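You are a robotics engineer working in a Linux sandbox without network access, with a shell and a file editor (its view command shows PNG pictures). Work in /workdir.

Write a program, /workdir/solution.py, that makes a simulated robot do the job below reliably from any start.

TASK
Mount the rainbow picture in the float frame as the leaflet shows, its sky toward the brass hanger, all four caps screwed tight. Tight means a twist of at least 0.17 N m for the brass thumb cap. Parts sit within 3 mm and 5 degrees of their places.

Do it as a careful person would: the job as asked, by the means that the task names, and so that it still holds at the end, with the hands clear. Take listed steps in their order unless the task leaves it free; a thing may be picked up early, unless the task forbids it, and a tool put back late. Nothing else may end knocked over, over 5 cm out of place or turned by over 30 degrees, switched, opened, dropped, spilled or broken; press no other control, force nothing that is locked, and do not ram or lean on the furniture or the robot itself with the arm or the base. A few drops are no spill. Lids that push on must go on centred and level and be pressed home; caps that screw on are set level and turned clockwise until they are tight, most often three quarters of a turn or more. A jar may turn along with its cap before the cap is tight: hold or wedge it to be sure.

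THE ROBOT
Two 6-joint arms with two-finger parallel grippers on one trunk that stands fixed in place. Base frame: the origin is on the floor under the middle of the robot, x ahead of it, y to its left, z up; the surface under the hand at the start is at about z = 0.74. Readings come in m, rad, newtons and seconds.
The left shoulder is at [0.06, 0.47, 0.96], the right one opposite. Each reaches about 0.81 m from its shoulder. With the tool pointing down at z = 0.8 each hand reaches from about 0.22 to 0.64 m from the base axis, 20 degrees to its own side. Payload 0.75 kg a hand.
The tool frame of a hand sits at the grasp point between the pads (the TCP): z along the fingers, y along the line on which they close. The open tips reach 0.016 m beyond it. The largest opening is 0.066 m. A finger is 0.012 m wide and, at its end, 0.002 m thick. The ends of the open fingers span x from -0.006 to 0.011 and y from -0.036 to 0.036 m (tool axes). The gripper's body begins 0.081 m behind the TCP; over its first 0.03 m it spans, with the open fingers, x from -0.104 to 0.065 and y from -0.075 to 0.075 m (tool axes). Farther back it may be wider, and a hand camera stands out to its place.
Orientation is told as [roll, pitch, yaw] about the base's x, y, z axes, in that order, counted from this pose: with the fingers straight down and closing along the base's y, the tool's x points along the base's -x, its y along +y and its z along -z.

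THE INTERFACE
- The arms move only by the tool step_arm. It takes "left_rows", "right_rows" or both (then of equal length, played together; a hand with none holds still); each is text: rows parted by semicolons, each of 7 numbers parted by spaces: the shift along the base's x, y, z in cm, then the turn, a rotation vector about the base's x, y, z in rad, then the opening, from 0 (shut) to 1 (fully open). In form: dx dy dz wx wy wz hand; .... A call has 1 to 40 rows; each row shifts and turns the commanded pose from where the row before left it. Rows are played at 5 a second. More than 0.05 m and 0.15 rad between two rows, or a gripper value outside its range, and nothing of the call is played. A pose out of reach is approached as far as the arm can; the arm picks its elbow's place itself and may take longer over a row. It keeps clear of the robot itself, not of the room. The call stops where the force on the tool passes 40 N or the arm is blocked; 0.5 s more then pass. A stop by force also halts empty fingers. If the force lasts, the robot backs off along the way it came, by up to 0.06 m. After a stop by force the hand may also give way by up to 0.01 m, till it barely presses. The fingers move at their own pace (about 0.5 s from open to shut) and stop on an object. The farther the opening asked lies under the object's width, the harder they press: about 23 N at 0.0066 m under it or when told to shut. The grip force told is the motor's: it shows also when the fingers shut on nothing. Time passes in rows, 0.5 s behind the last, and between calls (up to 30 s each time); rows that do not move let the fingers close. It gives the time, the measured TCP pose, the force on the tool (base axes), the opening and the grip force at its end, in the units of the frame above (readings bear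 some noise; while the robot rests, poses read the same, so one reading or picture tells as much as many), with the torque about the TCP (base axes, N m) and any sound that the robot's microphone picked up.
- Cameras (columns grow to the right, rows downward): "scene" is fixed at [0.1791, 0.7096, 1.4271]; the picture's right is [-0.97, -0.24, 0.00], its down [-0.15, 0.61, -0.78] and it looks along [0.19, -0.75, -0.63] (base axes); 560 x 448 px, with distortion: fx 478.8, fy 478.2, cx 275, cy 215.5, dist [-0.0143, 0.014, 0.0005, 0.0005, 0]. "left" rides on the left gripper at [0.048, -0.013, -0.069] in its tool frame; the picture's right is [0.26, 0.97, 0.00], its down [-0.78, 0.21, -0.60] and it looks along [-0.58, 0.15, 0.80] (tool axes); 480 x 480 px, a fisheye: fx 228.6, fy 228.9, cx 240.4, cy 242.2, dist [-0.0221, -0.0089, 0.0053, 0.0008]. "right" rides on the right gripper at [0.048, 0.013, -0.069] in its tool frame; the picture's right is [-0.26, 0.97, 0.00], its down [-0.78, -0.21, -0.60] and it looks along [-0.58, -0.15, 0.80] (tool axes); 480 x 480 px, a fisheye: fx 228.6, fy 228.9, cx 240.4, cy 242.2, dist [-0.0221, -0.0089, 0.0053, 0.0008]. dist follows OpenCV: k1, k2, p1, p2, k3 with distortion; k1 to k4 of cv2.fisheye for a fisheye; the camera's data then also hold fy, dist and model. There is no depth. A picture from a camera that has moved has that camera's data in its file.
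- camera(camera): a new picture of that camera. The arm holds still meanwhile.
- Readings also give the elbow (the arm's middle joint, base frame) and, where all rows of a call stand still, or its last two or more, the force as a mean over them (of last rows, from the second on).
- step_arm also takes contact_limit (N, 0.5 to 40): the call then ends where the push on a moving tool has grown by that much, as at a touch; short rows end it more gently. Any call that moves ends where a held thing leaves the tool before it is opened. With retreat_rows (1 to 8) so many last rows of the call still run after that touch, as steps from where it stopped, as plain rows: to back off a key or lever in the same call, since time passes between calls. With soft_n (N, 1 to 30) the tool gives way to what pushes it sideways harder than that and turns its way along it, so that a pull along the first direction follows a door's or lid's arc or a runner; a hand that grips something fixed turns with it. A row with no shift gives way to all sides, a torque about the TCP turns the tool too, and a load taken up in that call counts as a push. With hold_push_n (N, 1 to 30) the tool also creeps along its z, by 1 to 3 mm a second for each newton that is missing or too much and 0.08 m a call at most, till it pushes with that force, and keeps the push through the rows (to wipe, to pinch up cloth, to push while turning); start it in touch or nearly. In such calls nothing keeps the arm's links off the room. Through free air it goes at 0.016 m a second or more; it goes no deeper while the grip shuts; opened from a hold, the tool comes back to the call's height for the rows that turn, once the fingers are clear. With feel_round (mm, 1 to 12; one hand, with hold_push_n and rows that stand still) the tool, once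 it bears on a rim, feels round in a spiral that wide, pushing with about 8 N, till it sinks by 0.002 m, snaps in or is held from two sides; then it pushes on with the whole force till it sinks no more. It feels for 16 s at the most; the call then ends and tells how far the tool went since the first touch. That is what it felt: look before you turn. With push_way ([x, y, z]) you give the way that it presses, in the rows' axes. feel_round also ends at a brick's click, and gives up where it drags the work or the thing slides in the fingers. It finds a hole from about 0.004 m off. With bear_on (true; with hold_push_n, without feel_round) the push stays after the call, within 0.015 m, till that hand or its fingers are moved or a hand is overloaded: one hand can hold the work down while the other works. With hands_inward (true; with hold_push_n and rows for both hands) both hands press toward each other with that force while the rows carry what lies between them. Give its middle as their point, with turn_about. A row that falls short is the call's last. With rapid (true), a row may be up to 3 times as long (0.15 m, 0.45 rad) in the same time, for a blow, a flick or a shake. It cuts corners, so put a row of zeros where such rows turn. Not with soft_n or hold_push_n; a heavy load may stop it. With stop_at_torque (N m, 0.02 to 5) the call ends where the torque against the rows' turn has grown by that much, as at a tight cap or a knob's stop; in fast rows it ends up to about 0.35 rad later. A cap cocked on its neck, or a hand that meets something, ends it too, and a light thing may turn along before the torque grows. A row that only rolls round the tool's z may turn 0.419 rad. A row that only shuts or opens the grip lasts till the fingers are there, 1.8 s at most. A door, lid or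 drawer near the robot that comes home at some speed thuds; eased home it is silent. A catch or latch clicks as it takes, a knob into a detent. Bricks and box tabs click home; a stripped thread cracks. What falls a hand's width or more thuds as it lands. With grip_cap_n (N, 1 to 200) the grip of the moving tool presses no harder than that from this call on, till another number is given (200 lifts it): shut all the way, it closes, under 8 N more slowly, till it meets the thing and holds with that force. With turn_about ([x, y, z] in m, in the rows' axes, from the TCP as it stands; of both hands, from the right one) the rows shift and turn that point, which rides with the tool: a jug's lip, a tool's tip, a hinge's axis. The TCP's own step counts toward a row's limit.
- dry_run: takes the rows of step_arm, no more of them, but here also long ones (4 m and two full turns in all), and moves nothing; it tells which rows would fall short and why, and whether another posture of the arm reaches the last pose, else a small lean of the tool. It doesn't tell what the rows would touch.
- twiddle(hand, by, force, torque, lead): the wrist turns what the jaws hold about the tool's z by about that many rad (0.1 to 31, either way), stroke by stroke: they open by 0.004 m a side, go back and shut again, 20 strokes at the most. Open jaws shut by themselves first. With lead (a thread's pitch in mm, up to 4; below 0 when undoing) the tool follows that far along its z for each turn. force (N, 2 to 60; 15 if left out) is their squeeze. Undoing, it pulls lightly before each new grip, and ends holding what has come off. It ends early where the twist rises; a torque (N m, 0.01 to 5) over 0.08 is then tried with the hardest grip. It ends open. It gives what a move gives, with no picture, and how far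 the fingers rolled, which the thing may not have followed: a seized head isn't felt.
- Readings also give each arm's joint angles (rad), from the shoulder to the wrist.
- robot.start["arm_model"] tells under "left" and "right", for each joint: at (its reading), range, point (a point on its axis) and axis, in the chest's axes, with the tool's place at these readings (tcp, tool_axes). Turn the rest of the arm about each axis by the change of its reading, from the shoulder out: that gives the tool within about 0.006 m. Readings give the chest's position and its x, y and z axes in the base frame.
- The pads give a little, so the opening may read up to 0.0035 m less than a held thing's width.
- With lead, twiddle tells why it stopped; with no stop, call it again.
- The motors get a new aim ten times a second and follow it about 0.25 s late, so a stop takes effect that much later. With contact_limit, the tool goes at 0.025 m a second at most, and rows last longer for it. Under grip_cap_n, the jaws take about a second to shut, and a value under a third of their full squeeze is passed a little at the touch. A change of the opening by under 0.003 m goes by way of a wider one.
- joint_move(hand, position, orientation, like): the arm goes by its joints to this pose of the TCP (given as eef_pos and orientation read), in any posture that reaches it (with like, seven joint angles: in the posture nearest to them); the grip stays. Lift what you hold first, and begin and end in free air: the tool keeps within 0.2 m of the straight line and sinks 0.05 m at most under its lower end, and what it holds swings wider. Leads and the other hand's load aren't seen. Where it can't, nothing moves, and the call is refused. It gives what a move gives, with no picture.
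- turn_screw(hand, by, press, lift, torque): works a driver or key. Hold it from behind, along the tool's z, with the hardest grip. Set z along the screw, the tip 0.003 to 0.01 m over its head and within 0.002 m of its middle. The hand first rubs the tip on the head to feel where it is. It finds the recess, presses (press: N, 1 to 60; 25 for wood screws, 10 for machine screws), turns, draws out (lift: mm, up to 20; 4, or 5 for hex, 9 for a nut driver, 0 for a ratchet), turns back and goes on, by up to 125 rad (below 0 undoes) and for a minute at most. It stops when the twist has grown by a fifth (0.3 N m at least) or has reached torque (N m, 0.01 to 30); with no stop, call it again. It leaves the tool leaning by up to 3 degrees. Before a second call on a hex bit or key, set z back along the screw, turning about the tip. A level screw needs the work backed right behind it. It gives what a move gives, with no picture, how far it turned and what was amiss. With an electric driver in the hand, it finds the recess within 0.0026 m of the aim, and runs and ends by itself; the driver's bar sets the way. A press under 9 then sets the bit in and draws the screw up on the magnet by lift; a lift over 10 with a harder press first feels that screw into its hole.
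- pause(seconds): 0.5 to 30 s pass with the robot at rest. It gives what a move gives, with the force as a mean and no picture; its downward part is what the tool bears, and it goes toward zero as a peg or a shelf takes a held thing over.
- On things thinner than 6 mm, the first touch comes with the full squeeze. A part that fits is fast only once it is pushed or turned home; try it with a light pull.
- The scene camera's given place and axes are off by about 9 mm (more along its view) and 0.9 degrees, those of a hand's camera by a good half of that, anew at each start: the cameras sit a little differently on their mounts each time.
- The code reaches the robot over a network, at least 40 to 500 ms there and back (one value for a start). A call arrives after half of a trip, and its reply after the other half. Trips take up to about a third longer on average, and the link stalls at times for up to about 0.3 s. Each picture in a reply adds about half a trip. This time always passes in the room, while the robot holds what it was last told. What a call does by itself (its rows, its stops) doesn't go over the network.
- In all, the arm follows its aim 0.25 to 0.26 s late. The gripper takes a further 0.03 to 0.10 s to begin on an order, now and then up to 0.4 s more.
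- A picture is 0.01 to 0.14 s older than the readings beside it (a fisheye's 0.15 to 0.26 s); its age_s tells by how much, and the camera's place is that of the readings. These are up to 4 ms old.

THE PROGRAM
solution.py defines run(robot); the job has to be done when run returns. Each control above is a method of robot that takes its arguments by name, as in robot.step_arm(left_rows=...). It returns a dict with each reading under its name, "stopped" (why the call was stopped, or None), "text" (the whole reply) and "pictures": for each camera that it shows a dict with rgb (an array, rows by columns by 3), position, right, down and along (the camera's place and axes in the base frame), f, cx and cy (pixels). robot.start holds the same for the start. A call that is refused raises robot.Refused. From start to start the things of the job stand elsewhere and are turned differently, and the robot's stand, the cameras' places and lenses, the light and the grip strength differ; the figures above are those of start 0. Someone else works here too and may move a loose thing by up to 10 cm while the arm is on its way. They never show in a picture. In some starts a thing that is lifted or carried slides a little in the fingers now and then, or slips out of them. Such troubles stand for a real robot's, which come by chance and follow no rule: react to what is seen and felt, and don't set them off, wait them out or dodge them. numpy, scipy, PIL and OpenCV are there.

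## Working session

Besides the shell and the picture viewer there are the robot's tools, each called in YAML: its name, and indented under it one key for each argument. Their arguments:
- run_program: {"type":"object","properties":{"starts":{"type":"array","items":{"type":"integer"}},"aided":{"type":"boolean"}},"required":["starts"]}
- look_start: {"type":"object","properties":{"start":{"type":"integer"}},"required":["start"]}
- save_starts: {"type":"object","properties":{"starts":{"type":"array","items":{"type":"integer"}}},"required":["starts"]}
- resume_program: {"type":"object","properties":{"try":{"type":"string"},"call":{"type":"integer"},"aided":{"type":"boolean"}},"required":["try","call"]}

Start 0 reads:
time: 0.0
left_eef_pos: [0.314, 0.1623, 1.0493]
left_orientation: [0.014, 0.014, -0.003]
left_wrist_force: [-0.3, 0.2, 1.0]
left_ft_torque: [0.0, -0.01, -0.01]
left_gripper_width: 0.0662
left_grasp_force: 0.1
left_joint angles: [0.88, 0.148, 0.0, 1.419, 0.003, 1.595, 0.874]
left_elbow: [0.1237, 0.3919, 1.2492]
right_eef_pos: [0.3422, -0.081, 0.9804]
right_orientation: [-0.019, 0.014, 0.007]
right_wrist_force: [-0.5, -0.5, 0.2]
right_ft_torque: [0.0, 0.01, 0.01]
right_gripper_width: 0.066
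right_grasp_force: 0.1
right_joint angles: [0.942, 0.459, 0.0, 1.187, 0.0, 1.52, 0.935]
right_elbow: [0.1664, -0.3147, 1.2053]
chest position: [-0.0001, -0.0, 0.9599]
chest axes: [[1.0, 0.0004, 0.0], [-0.0004, 1.0, 0.0], [0.0, 0.0, 1.0]]
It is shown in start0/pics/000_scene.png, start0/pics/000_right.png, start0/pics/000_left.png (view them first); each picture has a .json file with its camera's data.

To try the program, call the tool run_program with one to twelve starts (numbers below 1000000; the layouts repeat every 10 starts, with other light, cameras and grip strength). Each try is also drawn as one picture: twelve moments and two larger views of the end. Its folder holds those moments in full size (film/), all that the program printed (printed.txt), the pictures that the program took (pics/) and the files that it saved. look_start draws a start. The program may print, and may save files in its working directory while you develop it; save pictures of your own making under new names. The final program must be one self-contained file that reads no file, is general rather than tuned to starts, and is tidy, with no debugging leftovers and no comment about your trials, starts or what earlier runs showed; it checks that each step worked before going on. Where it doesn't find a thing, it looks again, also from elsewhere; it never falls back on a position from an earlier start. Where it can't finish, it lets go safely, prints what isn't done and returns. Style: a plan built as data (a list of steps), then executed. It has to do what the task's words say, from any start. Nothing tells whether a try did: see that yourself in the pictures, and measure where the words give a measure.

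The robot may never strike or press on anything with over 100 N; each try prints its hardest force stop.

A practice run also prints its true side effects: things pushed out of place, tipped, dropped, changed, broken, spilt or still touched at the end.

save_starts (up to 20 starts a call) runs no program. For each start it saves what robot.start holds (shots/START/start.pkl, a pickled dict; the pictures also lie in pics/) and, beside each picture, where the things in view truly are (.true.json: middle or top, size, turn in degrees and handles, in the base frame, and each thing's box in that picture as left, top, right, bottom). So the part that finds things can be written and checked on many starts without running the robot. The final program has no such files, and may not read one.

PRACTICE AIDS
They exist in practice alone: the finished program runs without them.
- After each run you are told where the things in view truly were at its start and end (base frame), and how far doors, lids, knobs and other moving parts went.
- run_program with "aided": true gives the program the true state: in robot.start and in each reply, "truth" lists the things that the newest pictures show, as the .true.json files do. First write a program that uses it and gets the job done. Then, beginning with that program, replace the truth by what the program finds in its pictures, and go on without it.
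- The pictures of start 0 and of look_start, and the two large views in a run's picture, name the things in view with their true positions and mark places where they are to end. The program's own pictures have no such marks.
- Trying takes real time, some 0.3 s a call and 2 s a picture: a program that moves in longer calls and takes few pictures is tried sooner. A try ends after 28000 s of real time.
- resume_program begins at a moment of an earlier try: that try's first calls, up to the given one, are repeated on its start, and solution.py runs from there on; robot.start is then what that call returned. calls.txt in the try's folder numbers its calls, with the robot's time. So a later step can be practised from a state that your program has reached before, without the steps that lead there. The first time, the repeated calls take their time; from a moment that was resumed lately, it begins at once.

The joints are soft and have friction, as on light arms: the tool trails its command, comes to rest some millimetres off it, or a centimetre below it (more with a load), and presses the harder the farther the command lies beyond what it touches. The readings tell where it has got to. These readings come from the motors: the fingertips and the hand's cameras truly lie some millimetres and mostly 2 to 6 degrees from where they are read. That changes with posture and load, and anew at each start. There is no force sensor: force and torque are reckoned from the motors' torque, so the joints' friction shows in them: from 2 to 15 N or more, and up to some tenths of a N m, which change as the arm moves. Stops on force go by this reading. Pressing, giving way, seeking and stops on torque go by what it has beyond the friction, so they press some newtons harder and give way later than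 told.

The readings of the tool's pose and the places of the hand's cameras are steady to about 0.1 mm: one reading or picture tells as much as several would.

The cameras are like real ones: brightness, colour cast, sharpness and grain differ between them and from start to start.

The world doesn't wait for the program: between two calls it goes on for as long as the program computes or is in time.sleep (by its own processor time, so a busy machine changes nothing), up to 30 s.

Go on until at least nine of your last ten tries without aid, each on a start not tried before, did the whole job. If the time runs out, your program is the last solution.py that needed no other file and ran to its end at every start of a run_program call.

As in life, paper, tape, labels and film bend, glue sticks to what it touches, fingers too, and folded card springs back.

```bash
cd /workdir; ls -laR . | head -50; cat start0/pics/*.json; nproc; free -g; python3 -c "import cv2, scipy, numpy; print(cv2.__version__, scipy.__version__, numpy.__version__)"
```

```text
.:
total 16
drwxr-xr-x  4 agent agent 4096 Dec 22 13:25 .
drwxr-xr-x 22 root  root  4096 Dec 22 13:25 ..
drwxr-xr-x  2 agent agent 4096 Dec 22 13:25 pics
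drwxr-xr-x  3 agent agent 4096 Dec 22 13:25 start0

./pics:
total 8
drwxr-xr-x 2 agent agent 4096 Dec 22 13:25 .
drwxr-xr-x 4 agent agent 4096 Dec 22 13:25 ..

./start0:
total 12
drwxr-xr-x 3 agent agent 4096 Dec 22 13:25 .
drwxr-xr-x 4 agent agent 4096 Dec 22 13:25 ..
drwxr-xr-x 2 agent agent 4096 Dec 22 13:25 pics

./start0/pics:
total 936
drwxr-xr-x 2 agent agent   4096 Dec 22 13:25 .
drwxr-xr-x 3 agent agent   4096 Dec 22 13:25 ..
-rw-r--r-- 1 agent agent    274 Jan  1  1970 000_left.json
-rw-r--r-- 1 agent agent 301451 Jan  1  1970 000_left.png
-rw-r--r-- 1 agent agent    276 Jan  1  1970 000_right.json
-rw-r--r-- 1 agent agent 290280 Jan  1  1970 000_right.png
-rw-r--r-- 1 agent agent    274 Jan  1  1970 000_scene.json
-rw-r--r-- 1 agent agent 341371 Jan  1  1970 000_scene.png
{"position": [0.2673, 0.1483, 1.1183], "right": [-0.252, 0.9675, 0.0182], "down": [0.7846, 0.1932, 0.5891], "along": [0.5664, 0.1628, -0.8078], "f": 228.6, "cx": 240.4, "cy": 242.2, "fy": 228.9, "dist": [-0.0221, -0.0089, 0.0053, 0.0008], "model": "fisheye", "age_s": 0.181}{"position": [0.2964, -0.0678, 1.0505], "right": [0.2493, 0.9682, -0.0206], "down": [0.7849, -0.1896, 0.59], "along": [0.5673, -0.1633, -0.8071], "f": 228.6, "cx": 240.4, "cy": 242.2, "fy": 228.9, "dist": [-0.0221, -0.0089, 0.0053, 0.0008], "model": "fisheye", "age_s": 0.186}{"position": [0.1791, 0.7096, 1.4271], "right": [-0.9696, -0.2448, 0.0], "down": [-0.1545, 0.6117, -0.7758], "along": [0.19, -0.7522, -0.6309], "f": 478.8, "cx": 275.0, "cy": 215.5, "fy": 478.2, "dist": [-0.0143, 0.014, 0.0005, 0.0005, 0], "model": "radial", "age_s": 0.109}2
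               total        used        free      shared  buff/cache   available
Mem:               3           0           3           0           0           3
Swap:              0           0           0
4.12.0 1.16.1 2.3.5
```

View /workdir/start0/pics/000_scene.png

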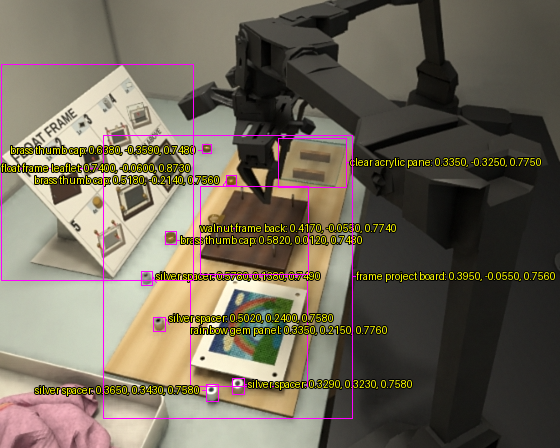

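View /workdir/start0/pics/000_right.png

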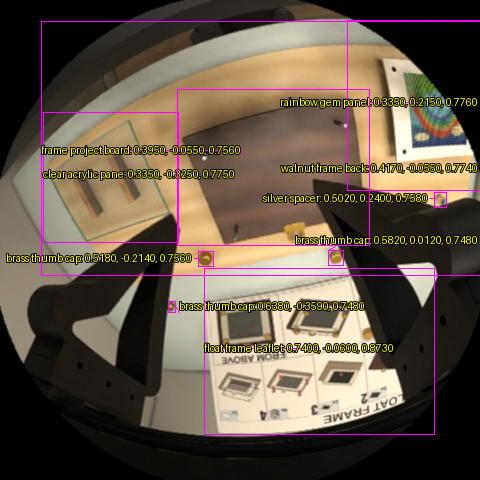

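View /workdir/start0/pics/000_left.png

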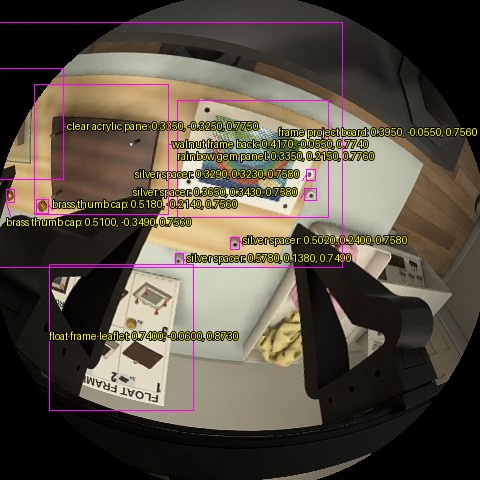

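save_starts:
  starts: [0,1,2,3,4,5,6,7,8,9,10,11,12,13,14,15,16,17,18,19]

```text
shots/0: start.pkl, pics/000_scene.true.json, pics/000_right.true.json, pics/000_left.true.json
shots/1: start.pkl, pics/000_scene.true.json, pics/000_right.true.json, pics/000_left.true.json
shots/2: start.pkl, pics/000_scene.true.json, pics/000_right.true.json, pics/000_left.true.json
shots/3: start.pkl, pics/000_scene.true.json, pics/000_right.true.json, pics/000_left.true.json
shots/4: start.pkl, pics/000_scene.true.json, pics/000_right.true.json, pics/000_left.true.json
shots/5: start.pkl, pics/000_scene.true.json, pics/000_right.true.json, pics/000_left.true.json
shots/6: start.pkl, pics/000_scene.true.json, pics/000_right.true.json, pics/000_left.true.json
shots/7: start.pkl, pics/000_scene.true.json, pics/000_right.true.json, pics/000_left.true.json
shots/8: start.pkl, pics/000_scene.true.json, pics/000_right.true.json, pics/000_left.true.json
shots/9: start.pkl, pics/000_scene.true.json, pics/000_right.true.json, pics/000_left.true.json
shots/10: start.pkl, pics/000_scene.true.json, pics/000_right.true.json, pics/000_left.true.json
shots/11: start.pkl, pics/000_scene.true.json, pics/000_right.true.json, pics/000_left.true.json
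shots/12: start.pkl, pics/000_scene.true.json, pics/000_right.true.json, pics/000_left.true.json
shots/13: start.pkl, pics/000_scene.true.json, pics/000_right.true.json, pics/000_left.true.json
shots/14: start.pkl, pics/000_scene.true.json, pics/000_right.true.json, pics/000_left.true.json
shots/15: start.pkl, pics/000_scene.true.json, pics/000_right.true.json, pics/000_left.true.json
shots/16: start.pkl, pics/000_scene.true.json, pics/000_right.true.json, pics/000_left.true.json
shots/17: start.pkl, pics/000_scene.true.json, pics/000_right.true.json, pics/000_left.true.json
shots/18: start.pkl, pics/000_scene.true.json, pics/000_right.true.json, pics/000_left.true.json
shots/19: start.pkl, pics/000_scene.true.json, pics/000_right.true.json, pics/000_left.true.json
```

look_start:
  start: 1

```text
time: 0.0
left_eef_pos: [0.2612, 0.1263, 1.0888]
left_orientation: [0.017, 0.01, -0.003]
left_wrist_force: [0.5, 0.2, -0.7]
left_ft_torque: [-0.02, -0.05, 0.02]
left_gripper_width: 0.0658
left_grasp_force: 0.1
left_joint angles: [1.04, 0.155, 0.0, 1.278, 0.002, 1.73, 1.037]
left_elbow: [0.1131, 0.3803, 1.2471]
right_eef_pos: [0.3233, -0.1432, 1.0236]
right_orientation: [-0.014, 0.012, 0.005]
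right_wrist_force: [0.2, 0.8, 0.0]
right_ft_torque: [0.02, 0.06, -0.03]
right_gripper_width: 0.0661
right_grasp_force: 0.1
right_joint angles: [0.892, 0.22, 0.0, 1.405, 0.002, 1.534, 0.887]
right_elbow: [0.1388, -0.3725, 1.2399]
chest position: [-0.0001, 0.0001, 0.96]
chest axes: [[1.0, 0.0, 0.0], [0.0, 1.0, 0.0], [0.0, 0.0, 1.0]]
pictures: runs/002_start1/pics/000_scene.png, runs/002_start1/pics/000_right.png, runs/002_start1/pics/000_left.png
```

```bash
cd /workdir; ls shots/0 shots/0/pics; cat shots/0/pics/000_scene.true.json; echo; python3 -c "
import pickle
d=pickle.load(open('shots/0/start.pkl','rb'))
for k,v in d.items():
    if k=='pictures':
        for c,p in v.items(): print(c,{a:(b if a!='rgb' else b.shape) for a,b in p.items()})
    else: print(k,repr(v))
"
```

```text
shots/0:
pics
start.pkl

shots/0/pics:
000_left.json
000_left.png
000_left.true.json
000_right.json
000_right.png
000_right.true.json
000_scene.json
000_scene.png
000_scene.true.json
{"time_s": 0.0, "things": [{"name": "rainbow gem panel", "centre": [0.335, 0.215, 0.776], "size": [0.2, 0.15, 0.005], "yaw": -90.0, "tilt": 0, "foot_top_z": [0.773, 0.778], "box": [190, 276, 307, 386]}, {"name": "clear acrylic pane", "centre": [0.335, -0.325, 0.775], "size": [0.2, 0.15, 0.004], "yaw": -90.0, "tilt": 0, "foot_top_z": [0.773, 0.777], "box": [278, 138, 346, 187]}, {"name": "silver spacer", "centre": [0.365, 0.343, 0.758], "size": [0.018, 0.018, 0.018], "yaw": 45.0, "tilt": 0, "foot_top_z": [0.749, 0.767], "box": [206, 384, 218, 401]}, {"name": "silver spacer", "centre": [0.578, 0.138, 0.749], "size": [0.018, 0.018, 0.018], "yaw": -42.0, "tilt": 0, "foot_top_z": [0.74, 0.758], "box": [141, 271, 152, 285]}, {"name": "silver spacer", "centre": [0.329, 0.323, 0.758], "size": [0.018, 0.018, 0.018], "yaw":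 -176.0, "tilt": 0, "foot_top_z": [0.749, 0.767], "box": [232, 378, 244, 394]}, {"name": "silver spacer", "centre": [0.502, 0.24, 0.758], "size": [0.018, 0.018, 0.018], "yaw": -171.0, "tilt": 0, "foot_top_z": [0.749, 0.767], "box": [153, 317, 165, 331]}, {"name": "brass thumb cap", "centre": [0.638, -0.359, 0.748], "size": [0.024, 0.024, 0.015], "yaw": -149.0, "tilt": 0, "foot_top_z": [0.74, 0.755], "box": [202, 144, 211, 153]}, {"name": "brass thumb cap", "centre": [0.582, 0.012, 0.748], "size": [0.024, 0.024, 0.015], "yaw": -77.0, "tilt": 0, "foot_top_z": [0.74, 0.755], "box": [165, 231, 176, 244]}, {"name": "brass thumb cap", "centre": [0.518, -0.214, 0.756], "size": [0.024, 0.024, 0.015], "yaw": 131.0, "tilt": 0, "foot_top_z": [0.749, 0.764], "box": [226, 175, 236, 185]}, {"name": "brass thumb cap", "centre": [0.51, -0.349, 0.756], "size": [0.024, 0.024, 0.015], "yaw": 122.0, "tilt": 0, "foot_top_z": [0.749, 0.764]}, {"name": "walnut frame back", "centre": [0.417, -0.055, 0.774], "size": [0.23, 0.204, 0.049], "yaw": -90.0, "tilt": 0, "foot_top_z": [0.749, 0.798], "box": [200, 186, 308, 274]}, {"name": "frame project board", "centre": [0.395, -0.055, 0.756], "size": [0.8, 0.32, 0.033], "yaw": -90.0, "tilt": 0, "foot_top_z": [0.74, 0.773], "box": [103, 135, 352, 418]}, {"name": "float frame leaflet", "centre": [0.74, -0.06, 0.873], "size": [0.42, 0.193, 0.265], "yaw": -90.0, "tilt": 0, "foot_top_z": [0.74, 1.005], "box": [1, 64, 193, 280]}]}
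stopped None
text 'time: 0.0\nleft_eef_pos: [0.314, 0.1623, 1.0493]\nleft_orientation: [0.014, 0.014, -0.003]\nleft_wrist_force: [-0.3, 0.2, 1.0]\nleft_ft_torque: [0.0, -0.01, -0.01]\nleft_gripper_width: 0.0662\nleft_grasp_force: 0.1\nleft_joint angles: [0.88, 0.148, 0.0, 1.419, 0.003, 1.595, 0.874]\nleft_elbow: [0.1237, 0.3919, 1.2492]\nright_eef_pos: [0.3422, -0.081, 0.9804]\nright_orientation: [-0.019, 0.014, 0.007]\nright_wrist_force: [-0.5, -0.5, 0.2]\nright_ft_torque: [0.0, 0.01, 0.01]\nright_gripper_width: 0.066\nright_grasp_force: 0.1\nright_joint angles: [0.942, 0.459, 0.0, 1.187, 0.0, 1.52, 0.935]\nright_elbow: [0.1664, -0.3147, 1.2053]\nchest position: [-0.0001, -0.0, 0.9599]\nchest axes: [[1.0, 0.0004, 0.0], [-0.0004, 1.0, 0.0], [0.0, 0.0, 1.0]]'
time 0.0
left_eef_pos [0.314, 0.1623, 1.0493]
left_orientation [0.014, 0.014, -0.003]
left_wrist_force [-0.3, 0.2, 1.0]
left_ft_torque [0.0, -0.01, -0.01]
left_gripper_width 0.0662
left_grasp_force 0.1
left_joint angles [0.88, 0.148, 0.0, 1.419, 0.003, 1.595, 0.874]
left_elbow [0.1237, 0.3919, 1.2492]
right_eef_pos [0.3422, -0.081, 0.9804]
right_orientation [-0.019, 0.014, 0.007]
right_wrist_force [-0.5, -0.5, 0.2]
right_ft_torque [0.0, 0.01, 0.01]
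right_gripper_width 0.066
right_grasp_force 0.1
right_joint angles [0.942, 0.459, 0.0, 1.187, 0.0, 1.52, 0.935]
right_elbow [0.1664, -0.3147, 1.2053]
chest position [-0.0001, -0.0, 0.9599]
chest axes [[1.0, 0.0004, 0.0], [-0.0004, 1.0, 0.0], [0.0, 0.0, 1.0]]
scene {'position': array([0.1791, 0.7096, 1.4271]), 'right': array([-0.9696, -0.2448,  0.    ]), 'down': array([-0.1545,  0.6117, -0.7758]), 'along': array([ 0.19  , -0.7522, -0.6309]), 'f': 478.8, 'cx': 275.0, 'cy': 215.5, 'fy': 478.2, 'dist': array([-0.0143,  0.014 ,  0.0005,  0.0005,  0.    ]), 'model': 'radial', 'age_s': 0.109, 'rgb': (448, 560, 3)}
right {'position': array([ 0.2964, -0.0678,  1.0505]), 'right': array([ 0.2493,  0.9682, -0.0206]), 'down': array([ 0.7849, -0.1896,  0.59  ]), 'along': array([ 0.5673, -0.1633, -0.8071]), 'f': 228.6, 'cx': 240.4, 'cy': 242.2, 'fy': 228.9, 'dist': array([-0.0221, -0.0089,  0.0053,  0.0008]), 'model': 'fisheye', 'age_s': 0.186, 'rgb': (480, 480, 3)}
left {'position': array([0.2673, 0.1483, 1.1183]), 'right': array([-0.252 ,  0.9675,  0.0182]), 'down': array([0.7846, 0.1932, 0.5891]), 'along': array([ 0.5664,  0.1628, -0.8078]), 'f': 228.6, 'cx': 240.4, 'cy': 242.2, 'fy': 228.9, 'dist': array([-0.0221, -0.0089,  0.0053,  0.0008]), 'model': 'fisheye', 'age_s': 0.181, 'rgb': (480, 480, 3)}
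arm_model {'left': {'at': [0.87947, 0.148, 0.0, 1.41948, 0.00297, 1.59453, 0.87458], 'range': [[-3.05433, 3.05433], [-1.81514, 1.22173], [0.0, 0.0], [0.03491, 3.10669], [-3.05433, 3.05433], [-1.8326, 2.19911], [-3.05433, 3.05433]], 'point': [[0.06, 0.47, -0.048], [0.06, 0.47, 0.0], [0.06, 0.47, 0.0], [0.1257, 0.3906, 0.2879], [0.2532, 0.2365, 0.2886], [0.317, 0.1594, 0.289], [0.3154, 0.1609, 0.1843]], 'axis': [[0.0, 0.0, -1.0], [0.7704, 0.6375, 0.0], [0.0, 0.0, 0.0], [0.7704, 0.6375, 0.0], [-0.6375, 0.7704, -0.0035], [0.7704, 0.6375, -0.0029], [0.0152, -0.0137, 0.9998]], 'slides': [False, False, False, False, False, False, False], 'tcp': [0.314, 0.1622, 0.0893], 'tool_axes': [[-0.9999, 0.0041, 0.0144], [0.0043, 0.9999, 0.0137], [-0.0144, 0.0137, -0.9998]]}, 'right': {'at': [0.94283, 0.45832, 0.0, 1.18735, 0.00052, 1.52036, 0.93532], 'range': [[-3.05433, 3.05433], [-1.81514, 1.22173], [0.0, 0.0], [0.03491, 3.10669], [-3.05433, 3.05433], [-1.8326, 2.19911], [-3.05433, 3.05433]], 'point': [[0.06, -0.47, -0.0481], [0.06, -0.47, 0.0], [0.06, -0.47, 0.0], [0.1694, -0.3194, 0.2427], [0.2865, -0.158, 0.2278], [0.3451, -0.0773, 0.2203], [0.3436, -0.0793, 0.1156]], 'axis': [[0.0, 0.0, 1.0], [-0.8092, 0.5876, 0.0], [0.0, 0.0, 0.0], [-0.8092, 0.5876, 0.0], [0.5859, 0.8069, -0.0747], [-0.8092, 0.5876, 0.0005], [-0.0147, -0.0193, -0.9997]], 'slides': [False, False, False, False, False, False, False], 'tcp': [0.3423, -0.0812, 0.0206], 'tool_axes': [[-0.9999, -0.0065, 0.014], [-0.0067, 0.9998, -0.0192], [-0.0139, -0.0193, -0.9997]]}}
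```

View /workdir/runs/002_start1/pics/000_scene.png

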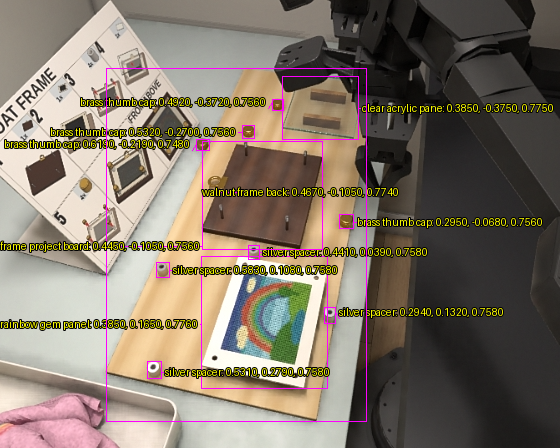

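```bash
cd /workdir; mkdir -p dev; cat > dev/tab.py <<'E'
import json,pickle,numpy as np
from PIL import Image
for s in range(20):
    th={}
    for c in ['scene','left','right']:
        for t in json.load(open(f'shots/{s}/pics/000_{c}.true.json'))['things']:
            th[(t['name'],tuple(t['centre']))]=t
    d=pickle.load(open(f'shots/{s}/start.pkl','rb'))
    print('---',s,d['left_eef_pos'],d['right_eef_pos'],d['scene']['position'],d['scene']['along'],d['scene']['f'],d['left']['f'],d['right']['f'])
    if s<12:
      for k in sorted(th):
        t=th[k]; print('  ',t['name'],t['centre'],t['size'],t['yaw'],t['foot_top_z'])
for j in range(2):
  ims=[pickle.load(open(f'shots/{s}/start.pkl','rb'))['scene']['rgb'] for s in range(6*j,6*j+6)]
  Image.fromarray(np.vstack([np.hstack(ims[:3]),np.hstack(ims[3:])])).save(f'dev/m{j}.png')
E
python3 dev/tab.py
```

```text
Traceback (most recent call last):
  File "/workdir/dev/tab.py", line 9, in <module>
    print('---',s,d['left_eef_pos'],d['right_eef_pos'],d['scene']['position'],d['scene']['along'],d['scene']['f'],d['left']['f'],d['right']['f'])
                                                       ~^^^^^^^^^
KeyError: 'scene'
```

View /workdir/dev/m0.png

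```text
The path /workdir/dev/m0.png does not exist. Please provide a valid path.
```

View /workdir/dev/m1.png

```text
The path /workdir/dev/m1.png does not exist. Please provide a valid path.
```

```bash
cd /workdir; sed -i "s/d\['scene'\]/d['pictures']['scene']/g; s/d\['left'\]/d['pictures']['left']/; s/d\['right'\]/d['pictures']['right']/; s/))\['scene'\]/))['pictures']['scene']/" dev/tab.py; python3 dev/tab.py
```

```text
--- 0 [0.314, 0.1623, 1.0493] [0.3422, -0.081, 0.9804] [0.1791 0.7096 1.4271] [ 0.19   -0.7522 -0.6309] 478.8 228.6 228.6
   brass thumb cap [0.51, -0.349, 0.756] [0.024, 0.024, 0.015] 122.0 [0.749, 0.764]
   brass thumb cap [0.518, -0.214, 0.756] [0.024, 0.024, 0.015] 131.0 [0.749, 0.764]
   brass thumb cap [0.582, 0.012, 0.748] [0.024, 0.024, 0.015] -77.0 [0.74, 0.755]
   brass thumb cap [0.638, -0.359, 0.748] [0.024, 0.024, 0.015] -149.0 [0.74, 0.755]
   clear acrylic pane [0.335, -0.325, 0.775] [0.2, 0.15, 0.004] -90.0 [0.773, 0.777]
   float frame leaflet [0.74, -0.06, 0.873] [0.42, 0.193, 0.265] -90.0 [0.74, 1.005]
   frame project board [0.395, -0.055, 0.756] [0.8, 0.32, 0.033] -90.0 [0.74, 0.773]
   rainbow gem panel [0.335, 0.215, 0.776] [0.2, 0.15, 0.005] -90.0 [0.773, 0.778]
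   silver spacer [0.329, 0.323, 0.758] [0.018, 0.018, 0.018] -176.0 [0.749, 0.767]
   silver spacer [0.365, 0.343, 0.758] [0.018, 0.018, 0.018] 45.0 [0.749, 0.767]
   silver spacer [0.502, 0.24, 0.758] [0.018, 0.018, 0.018] -171.0 [0.749, 0.767]
   silver spacer [0.578, 0.138, 0.749] [0.018, 0.018, 0.018] -42.0 [0.74, 0.758]
   walnut frame back [0.417, -0.055, 0.774] [0.23, 0.204, 0.049] -90.0 [0.749, 0.798]
--- 1 [0.2612, 0.1263, 1.0888] [0.3233, -0.1432, 1.0236] [0.2739 0.5593 1.5169] [ 0.1404 -0.634  -0.7605] 530.8 228.6 228.6
   brass thumb cap [0.295, -0.068, 0.756] [0.024, 0.024, 0.015] -75.0 [0.749, 0.764]
   brass thumb cap [0.492, -0.372, 0.756] [0.024, 0.024, 0.015] -10.0 [0.749, 0.764]
   brass thumb cap [0.532, -0.27, 0.756] [0.024, 0.024, 0.015] -45.0 [0.749, 0.764]
   brass thumb cap [0.619, -0.219, 0.748] [0.024, 0.024, 0.015] -103.0 [0.74, 0.755]
   clear acrylic pane [0.385, -0.375, 0.775] [0.2, 0.15, 0.004] -90.0 [0.773, 0.777]
   frame project board [0.445, -0.105, 0.756] [0.8, 0.32, 0.033] -90.0 [0.74, 0.773]
   rainbow gem panel [0.385, 0.165, 0.776] [0.2, 0.15, 0.005] -90.0 [0.773, 0.778]
   silver spacer [0.294, 0.132, 0.758] [0.018, 0.018, 0.018] 33.0 [0.749, 0.767]
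   silver spacer [0.441, 0.039, 0.758] [0.018, 0.018, 0.018] 43.0 [0.749, 0.767]
   silver spacer [0.531, 0.279, 0.758] [0.018, 0.018, 0.018] 69.0 [0.749, 0.767]
   silver spacer [0.583, 0.108, 0.758] [0.018, 0.018, 0.018] 76.0 [0.749, 0.767]
   walnut frame back [0.467, -0.105, 0.774] [0.23, 0.204, 0.049] -90.0 [0.749, 0.798]
--- 2 [0.37, 0.1928, 1.0242] [0.338, -0.0997, 1.0388] [ 0.1218 -0.2419  1.7673] [ 0.3006  0.2295 -0.9257] 503.9 228.6 228.6
   brass thumb cap [0.264, -0.179, 0.756] [0.024, 0.024, 0.015] 9.0 [0.749, 0.764]
   brass thumb cap [0.429, -0.489, 0.748] [0.024, 0.024, 0.015] 33.0 [0.74, 0.755]
   brass thumb cap [0.527, -0.47, 0.752] [0.024, 0.024, 0.015] -178.0 [0.735, 0.768]
   brass thumb cap [0.543, -0.261, 0.756] [0.024, 0.024, 0.015] -19.0 [0.749, 0.764]
   clear acrylic pane [0.335, -0.325, 0.775] [0.2, 0.15, 0.004] -90.0 [0.773, 0.777]
   float frame leaflet [0.733, 0.032, 0.873] [0.42, 0.193, 0.265] -81.0 [0.74, 1.005]
   frame project board [0.395, -0.055, 0.756] [0.8, 0.32, 0.033] -90.0 [0.74, 0.773]Traceback (most recent call last):
  File "/workdir/dev/tab.py", line 12, in <module>
    t=th[k]; print('  ',t['name'],t['centre'],t['size'],t['yaw'],t['foot_top_z'])
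                                              ~^^^^^^^^
KeyError: 'size'
```

View /workdir/dev/m0.png

```text
The path /workdir/dev/m0.png does not exist. Please provide a valid path.
```

View /workdir/dev/m1.png

```text
The path /workdir/dev/m1.png does not exist. Please provide a valid path.
```

```bash
cd /workdir; sed -i "s/print('  ',t\['name'\].*/print('  ',t['name'][:9],t['centre'],t.get('yaw'),t.get('tilt'),{a:b for a,b in t.items() if a not in ('name','centre','size','yaw','tilt','foot_top_z','box')} or '')/" dev/tab.py; python3 dev/tab.py
```

```text
--- 0 [0.314, 0.1623, 1.0493] [0.3422, -0.081, 0.9804] [0.1791 0.7096 1.4271] [ 0.19   -0.7522 -0.6309] 478.8 228.6 228.6
   brass thu [0.51, -0.349, 0.756] 122.0 0 
   brass thu [0.518, -0.214, 0.756] 131.0 0 
   brass thu [0.582, 0.012, 0.748] -77.0 0 
   brass thu [0.638, -0.359, 0.748] -149.0 0 
   clear acr [0.335, -0.325, 0.775] -90.0 0 
   float fra [0.74, -0.06, 0.873] -90.0 0 
   frame pro [0.395, -0.055, 0.756] -90.0 0 
   rainbow g [0.335, 0.215, 0.776] -90.0 0 
   silver sp [0.329, 0.323, 0.758] -176.0 0 
   silver sp [0.365, 0.343, 0.758] 45.0 0 
   silver sp [0.502, 0.24, 0.758] -171.0 0 
   silver sp [0.578, 0.138, 0.749] -42.0 0 
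   walnut fr [0.417, -0.055, 0.774] -90.0 0 
--- 1 [0.2612, 0.1263, 1.0888] [0.3233, -0.1432, 1.0236] [0.2739 0.5593 1.5169] [ 0.1404 -0.634  -0.7605] 530.8 228.6 228.6
   brass thu [0.295, -0.068, 0.756] -75.0 0 
   brass thu [0.492, -0.372, 0.756] -10.0 0 
   brass thu [0.532, -0.27, 0.756] -45.0 0 
   brass thu [0.619, -0.219, 0.748] -103.0 0 
   clear acr [0.385, -0.375, 0.775] -90.0 0 
   frame pro [0.445, -0.105, 0.756] -90.0 0 
   rainbow g [0.385, 0.165, 0.776] -90.0 0 
   silver sp [0.294, 0.132, 0.758] 33.0 0 
   silver sp [0.441, 0.039, 0.758] 43.0 0 
   silver sp [0.531, 0.279, 0.758] 69.0 0 
   silver sp [0.583, 0.108, 0.758] 76.0 0 
   walnut fr [0.467, -0.105, 0.774] -90.0 0 
--- 2 [0.37, 0.1928, 1.0242] [0.338, -0.0997, 1.0388] [ 0.1218 -0.2419  1.7673] [ 0.3006  0.2295 -0.9257] 503.9 228.6 228.6
   brass thu [0.264, -0.179, 0.756] 9.0 0 
   brass thu [0.429, -0.489, 0.748] 33.0 0 
   brass thu [0.527, -0.47, 0.752] -178.0 85 
   brass thu [0.543, -0.261, 0.756] -19.0 0 
   clear acr [0.335, -0.325, 0.775] -90.0 0 
   float fra [0.733, 0.032, 0.873] -81.0 0 
   frame pro [0.395, -0.055, 0.756] -90.0 0 
   pink t-sh [0.564, 0.485, 0.776] None None {'corners': [[0.429, 0.494, 0.746], [0.569, 0.395, 0.763], [0.659, 0.5, 0.788], [0.544, 0.579, 0.752]], 'top_z': 0.842, 'own_corners': [[0.557, 0.549, 0.745], [0.544, 0.517, 0.746], [0.582, 0.407, 0.745], [0.532, 0.563, 0.746]], 'lies_open': 0.2, 'neck': [0.596, 0.545, 0.777]}
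   rainbow g [0.335, 0.215, 0.776] -90.0 0 
   silver sp [0.262, -0.105, 0.758] -35.0 0 
   silver sp [0.272, 0.084, 0.758] -119.0 0 
   silver sp [0.425, 0.23, 0.758] 121.0 0 
   silver sp [0.573, 0.183, 0.749] 45.0 0 
   walnut fr [0.417, -0.055, 0.774] -90.0 0 
--- 3 [0.3516, 0.0109, 0.9564] [0.3627, -0.3728, 1.0235] [-0.0054  0.3265  1.5108] [ 0.4664 -0.4903 -0.7362] 577.1 228.6 228.6
   brass thu [0.456, -0.3, 0.756] 6.0 0 
   brass thu [0.501, -0.368, 0.756] 4.0 0 
   brass thu [0.502, -0.31, 0.756] -79.0 0 
   brass thu [0.618, -0.274, 0.748] -167.0 0 
   clear acr [0.385, -0.425, 0.775] -90.0 0 
   frame pro [0.445, -0.155, 0.756] -90.0 0 
   rainbow g [0.385, 0.115, 0.776] -90.0 0 
   silver sp [0.288, 0.072, 0.758] 83.0 0 
   silver sp [0.315, -0.019, 0.758] -101.0 0 
   silver sp [0.324, -0.102, 0.758] -130.0 0 
   silver sp [0.626, 0.073, 0.749] 128.0 0 
   walnut fr [0.467, -0.155, 0.774] -90.0 0 
--- 4 [0.3379, 0.1012, 0.9869] [0.3396, -0.2433, 1.0378] [0.225  0.7134 1.0832] [ 0.3019 -0.9048 -0.3003] 546.4 228.6 228.6
   brass thu [0.362, -0.13, 0.756] 175.0 0 
   brass thu [0.53, -0.436, 0.756] 124.0 0 
   brass thu [0.614, -0.435, 0.756] -131.0 0 
   brass thu [0.616, -0.382, 0.756] -53.0 0 
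   clear acr [0.435, -0.375, 0.775] -90.0 0 
   frame pro [0.495, -0.105, 0.756] -90.0 0 
   rainbow g [0.435, 0.165, 0.776] -90.0 0 
   silver sp [0.349, 0.193, 0.758] -8.0 0 
   silver sp [0.636, 0.101, 0.758] 81.0 0 
   silver sp [0.675, 0.217, 0.748] -79.0 90 
   silver sp [0.691, -0.169, 0.748] -89.0 90 
   walnut fr [0.517, -0.105, 0.774] -90.0 0 
--- 5 [0.3763, 0.1802, 0.9909] [0.2753, -0.0874, 1.0775] [0.0759 0.7972 1.2527] [ 0.3524 -0.82   -0.4511] 489.3 228.6 228.6
   brass thu [0.292, -0.253, 0.756] 24.0 0 
   brass thu [0.446, -0.447, 0.756] -162.0 0 
   brass thu [0.512, -0.201, 0.756] -17.0 0 
   brass thu [0.515, -0.382, 0.756] 157.0 0 
   clear acr [0.385, -0.325, 0.775] -90.0 0 
   frame pro [0.445, -0.055, 0.756] -90.0 0 
   pink t-sh [0.614, 0.485, 0.776] None None {'corners': [[0.479, 0.494, 0.746], [0.619, 0.395, 0.763], [0.709, 0.5, 0.788], [0.594, 0.579, 0.752]], 'top_z': 0.842, 'own_corners': [[0.607, 0.549, 0.745], [0.594, 0.517, 0.746], [0.632, 0.407, 0.745], [0.582, 0.563, 0.746]], 'lies_open': 0.2, 'neck': [0.646, 0.545, 0.777]}
   rainbow g [0.385, 0.215, 0.776] -90.0 0 
   silver sp [0.387, 0.33, 0.758] 49.0 0 
   silver sp [0.584, 0.367, 0.748] -179.0 90 
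   silver sp [0.603, 0.305, 0.758] 30.0 0 
   silver sp [0.644, 0.182, 0.749] 124.0 0 
   walnut fr [0.467, -0.055, 0.774] -90.0 0 
--- 6 [0.3665, 0.1999, 0.9826] [0.3736, -0.1853, 1.0074] [-0.2698  0.4111  1.4424] [ 0.6637 -0.4304 -0.6118] 574.3 228.6 228.6
   brass thu [0.273, -0.078, 0.756] -7.0 0 
   brass thu [0.309, -0.205, 0.756] -14.0 0 
   brass thu [0.464, -0.312, 0.756] 170.0 0 
   brass thu [0.549, -0.265, 0.756] -123.0 0 
   clear acr [0.335, -0.325, 0.775] -90.0 0 
   float fra [0.726, -0.167, 0.873] -83.0 0 
   frame pro [0.395, -0.055, 0.756] -90.0 0 
   pink t-sh [0.564, 0.485, 0.776] None None {'corners': [[0.429, 0.493, 0.746], [0.569, 0.395, 0.763], [0.66, 0.5, 0.788], [0.544, 0.579, 0.752]], 'top_z': 0.842, 'own_corners': [[0.557, 0.549, 0.745], [0.544, 0.517, 0.746], [0.583, 0.407, 0.745], [0.532, 0.563, 0.746]], 'lies_open': 0.2, 'neck': [0.596, 0.544, 0.777]}
   rainbow g [0.335, 0.215, 0.776] -90.0 0 
   silver sp [0.276, 0.043, 0.758] 91.0 0 
   silver sp [0.437, 0.129, 0.758] -66.0 0 
   silver sp [0.576, 0.195, 0.748] -87.0 90 
   silver sp [0.576, 0.326, 0.748] -93.0 90 
   walnut fr [0.417, -0.055, 0.774] -90.0 0 
--- 7 [0.3065, 0.1783, 1.0818] [0.3396, -0.0943, 1.0045] [ 0.1278 -0.1767  1.789 ] [ 0.2722  0.2131 -0.9383] 497.4 228.6 228.6
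   brass thu [0.439, -0.328, 0.756] -86.0 0 
   brass thu [0.457, -0.45, 0.756] 121.0 0 
   brass thu [0.486, -0.199, 0.756] 100.0 0 
   brass thu [0.538, -0.315, 0.756] -156.0 0 
   clear acr [0.335, -0.325, 0.775] -90.0 0 
   float fra [0.718, -0.029, 0.873] -99.0 0 
   frame pro [0.395, -0.055, 0.756] -90.0 0 
   rainbow g [0.335, 0.215, 0.776] -90.0 0 
   silver sp [0.438, 0.288, 0.758] 146.0 0 
   silver sp [0.518, 0.209, 0.758] -108.0 0 
   silver sp [0.524, 0.338, 0.758] -41.0 0 
   silver sp [0.57, 0.257, 0.749] -122.0 0 
   walnut fr [0.417, -0.055, 0.774] -90.0 0 
--- 8 [0.3978, 0.2652, 0.9867] [0.2796, -0.0736, 1.0608] [0.3252 0.4698 1.6527] [ 0.1741 -0.422  -0.8897] 455.2 228.6 228.6
   brass thu [0.532, -0.199, 0.756] 146.0 0 
   brass thu [0.538, -0.345, 0.756] 18.0 0 
   brass thu [0.547, -0.274, 0.756] -117.0 0 
   brass thu [0.671, -0.149, 0.748] 100.0 0 
   clear acr [0.435, -0.325, 0.775] -90.0 0 
   frame pro [0.495, -0.055, 0.756] -90.0 0 
   pink t-sh [0.664, 0.485, 0.776] None None {'corners': [[0.529, 0.493, 0.746], [0.669, 0.395, 0.763], [0.76, 0.5, 0.788], [0.644, 0.579, 0.752]], 'top_z': 0.842, 'own_corners': [[0.657, 0.549, 0.745], [0.644, 0.517, 0.746], [0.683, 0.407, 0.745], [0.632, 0.563, 0.746]], 'lies_open': 0.2, 'neck': [0.696, 0.544, 0.777]}
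   rainbow g [0.435, 0.215, 0.776] -90.0 0 
   silver sp [0.355, -0.008, 0.758] 126.0 0 
   silver sp [0.468, 0.366, 0.748] 0.0 90 
   silver sp [0.536, 0.315, 0.758] -100.0 0 
   silver sp [0.594, 0.103, 0.758] -102.0 0 
   walnut fr [0.517, -0.055, 0.774] -90.0 0 
--- 9 [0.3157, 0.1611, 1.0735] [0.3416, -0.0845, 0.989] [0.2398 0.6519 1.4631] [ 0.2333 -0.658  -0.716 ] 525.2 228.6 228.6
   brass thu [0.264, -0.067, 0.756] -21.0 0 
   brass thu [0.277, -0.137, 0.756] -129.0 0 
   brass thu [0.286, -0.184, 0.756] -66.0 0 
   brass thu [0.379, -0.445, 0.756] -34.0 0 
   clear acr [0.335, -0.325, 0.775] -90.0 0 
   float fra [0.726, -0.117, 0.873] -95.0 0 
   frame pro [0.395, -0.055, 0.756] -90.0 0 
   rainbow g [0.335, 0.215, 0.776] -90.0 0 
   silver sp [0.393, 0.102, 0.758] -61.0 0 
   silver sp [0.488, 0.195, 0.758] -134.0 0 
   silver sp [0.546, 0.13, 0.758] 84.0 0 
   silver sp [0.579, 0.284, 0.748] 92.0 90 
   walnut fr [0.417, -0.055, 0.774] -90.0 0 
--- 10 [0.3119, 0.1663, 1.0535] [0.3436, -0.076, 1.0067] [-0.0077  1.0164  1.5251] [ 0.3087 -0.7941 -0.5236] 607.6 228.6 228.6
   brass thu [0.51, -0.349, 0.756] 122.0 0 
   brass thu [0.518, -0.214, 0.756] 131.0 0 
   brass thu [0.582, 0.012, 0.748] -77.0 0 
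   brass thu [0.638, -0.359, 0.748] -149.0 0 
   clear acr [0.335, -0.325, 0.775] -90.0 0 
   float fra [0.74, -0.06, 0.873] -90.0 0 
   frame pro [0.395, -0.055, 0.756] -90.0 0 
   rainbow g [0.335, 0.215, 0.776] -90.0 0 
   silver sp [0.329, 0.323, 0.758] -176.0 0 
   silver sp [0.365, 0.343, 0.758] 45.0 0 
   silver sp [0.502, 0.24, 0.758] -171.0 0 
   silver sp [0.578, 0.137, 0.749] -42.0 0 
   walnut fr [0.417, -0.055, 0.774] -90.0 0 
--- 11 [0.3159, 0.16, 1.0378] [0.3242, -0.1418, 1.0604] [ 0.2462 -0.0897  1.8007] [ 0.128   0.0112 -0.9917] 468.6 228.6 228.6
   brass thu [0.295, -0.068, 0.756] -75.0 0 
   brass thu [0.492, -0.372, 0.756] -10.0 0 
   brass thu [0.532, -0.27, 0.756] -45.0 0 
   brass thu [0.619, -0.219, 0.748] -103.0 0 
   clear acr [0.385, -0.375, 0.775] -90.0 0 
   frame pro [0.445, -0.105, 0.756] -90.0 0 
   rainbow g [0.385, 0.165, 0.776] -90.0 0 
   silver sp [0.294, 0.132, 0.758] 33.0 0 
   silver sp [0.441, 0.039, 0.758] 43.0 0 
   silver sp [0.531, 0.279, 0.758] 69.0 0 
   silver sp [0.583, 0.108, 0.758] 76.0 0 
   walnut fr [0.467, -0.105, 0.774] -90.0 0 
--- 12 [0.2712, 0.1017, 1.0789] [0.321, -0.1483, 1.0526] [-0.2038  0.7844  1.5821] [ 0.4911 -0.643  -0.5877] 607.6 228.6 228.6
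--- 13 [0.3508, 0.0313, 0.957] [0.3524, -0.3792, 1.0396] [0.2089 0.7462 1.6962] [ 0.1467 -0.689  -0.7097] 607.6 228.6 228.6
--- 14 [0.3465, 0.0634, 0.9849] [0.4196, -0.2632, 0.9903] [0.3962 0.6495 1.3459] [ 0.05   -0.8057 -0.5902] 496.9 228.6 228.6
--- 15 [0.3137, 0.1644, 1.0563] [0.3246, -0.1399, 1.0434] [0.1851 0.0428 1.8504] [ 0.1986 -0.0227 -0.9798] 531.4 228.6 228.6
--- 16 [0.3078, 0.1759, 1.0722] [0.27, -0.1029, 1.0691] [-0.0217  0.3919  1.6488] [ 0.414  -0.4407 -0.7965] 556.0 228.6 228.6
--- 17 [0.3101, 0.1714, 1.0573] [0.3257, -0.1365, 1.012] [0.1639 0.9525 1.6595] [ 0.1702 -0.7396 -0.6512] 607.6 228.6 228.6
--- 18 [0.3662, 0.2009, 1.0317] [0.336, -0.1079, 1.0247] [0.2246 0.6639 1.9293] [ 0.2128 -0.472  -0.8555] 607.6 228.6 228.6
--- 19 [0.3695, 0.1957, 0.9998] [0.2672, -0.1103, 1.0763] [-0.1767  0.5423  1.3533] [ 0.5303 -0.6363 -0.5603] 566.7 228.6 228.6
```

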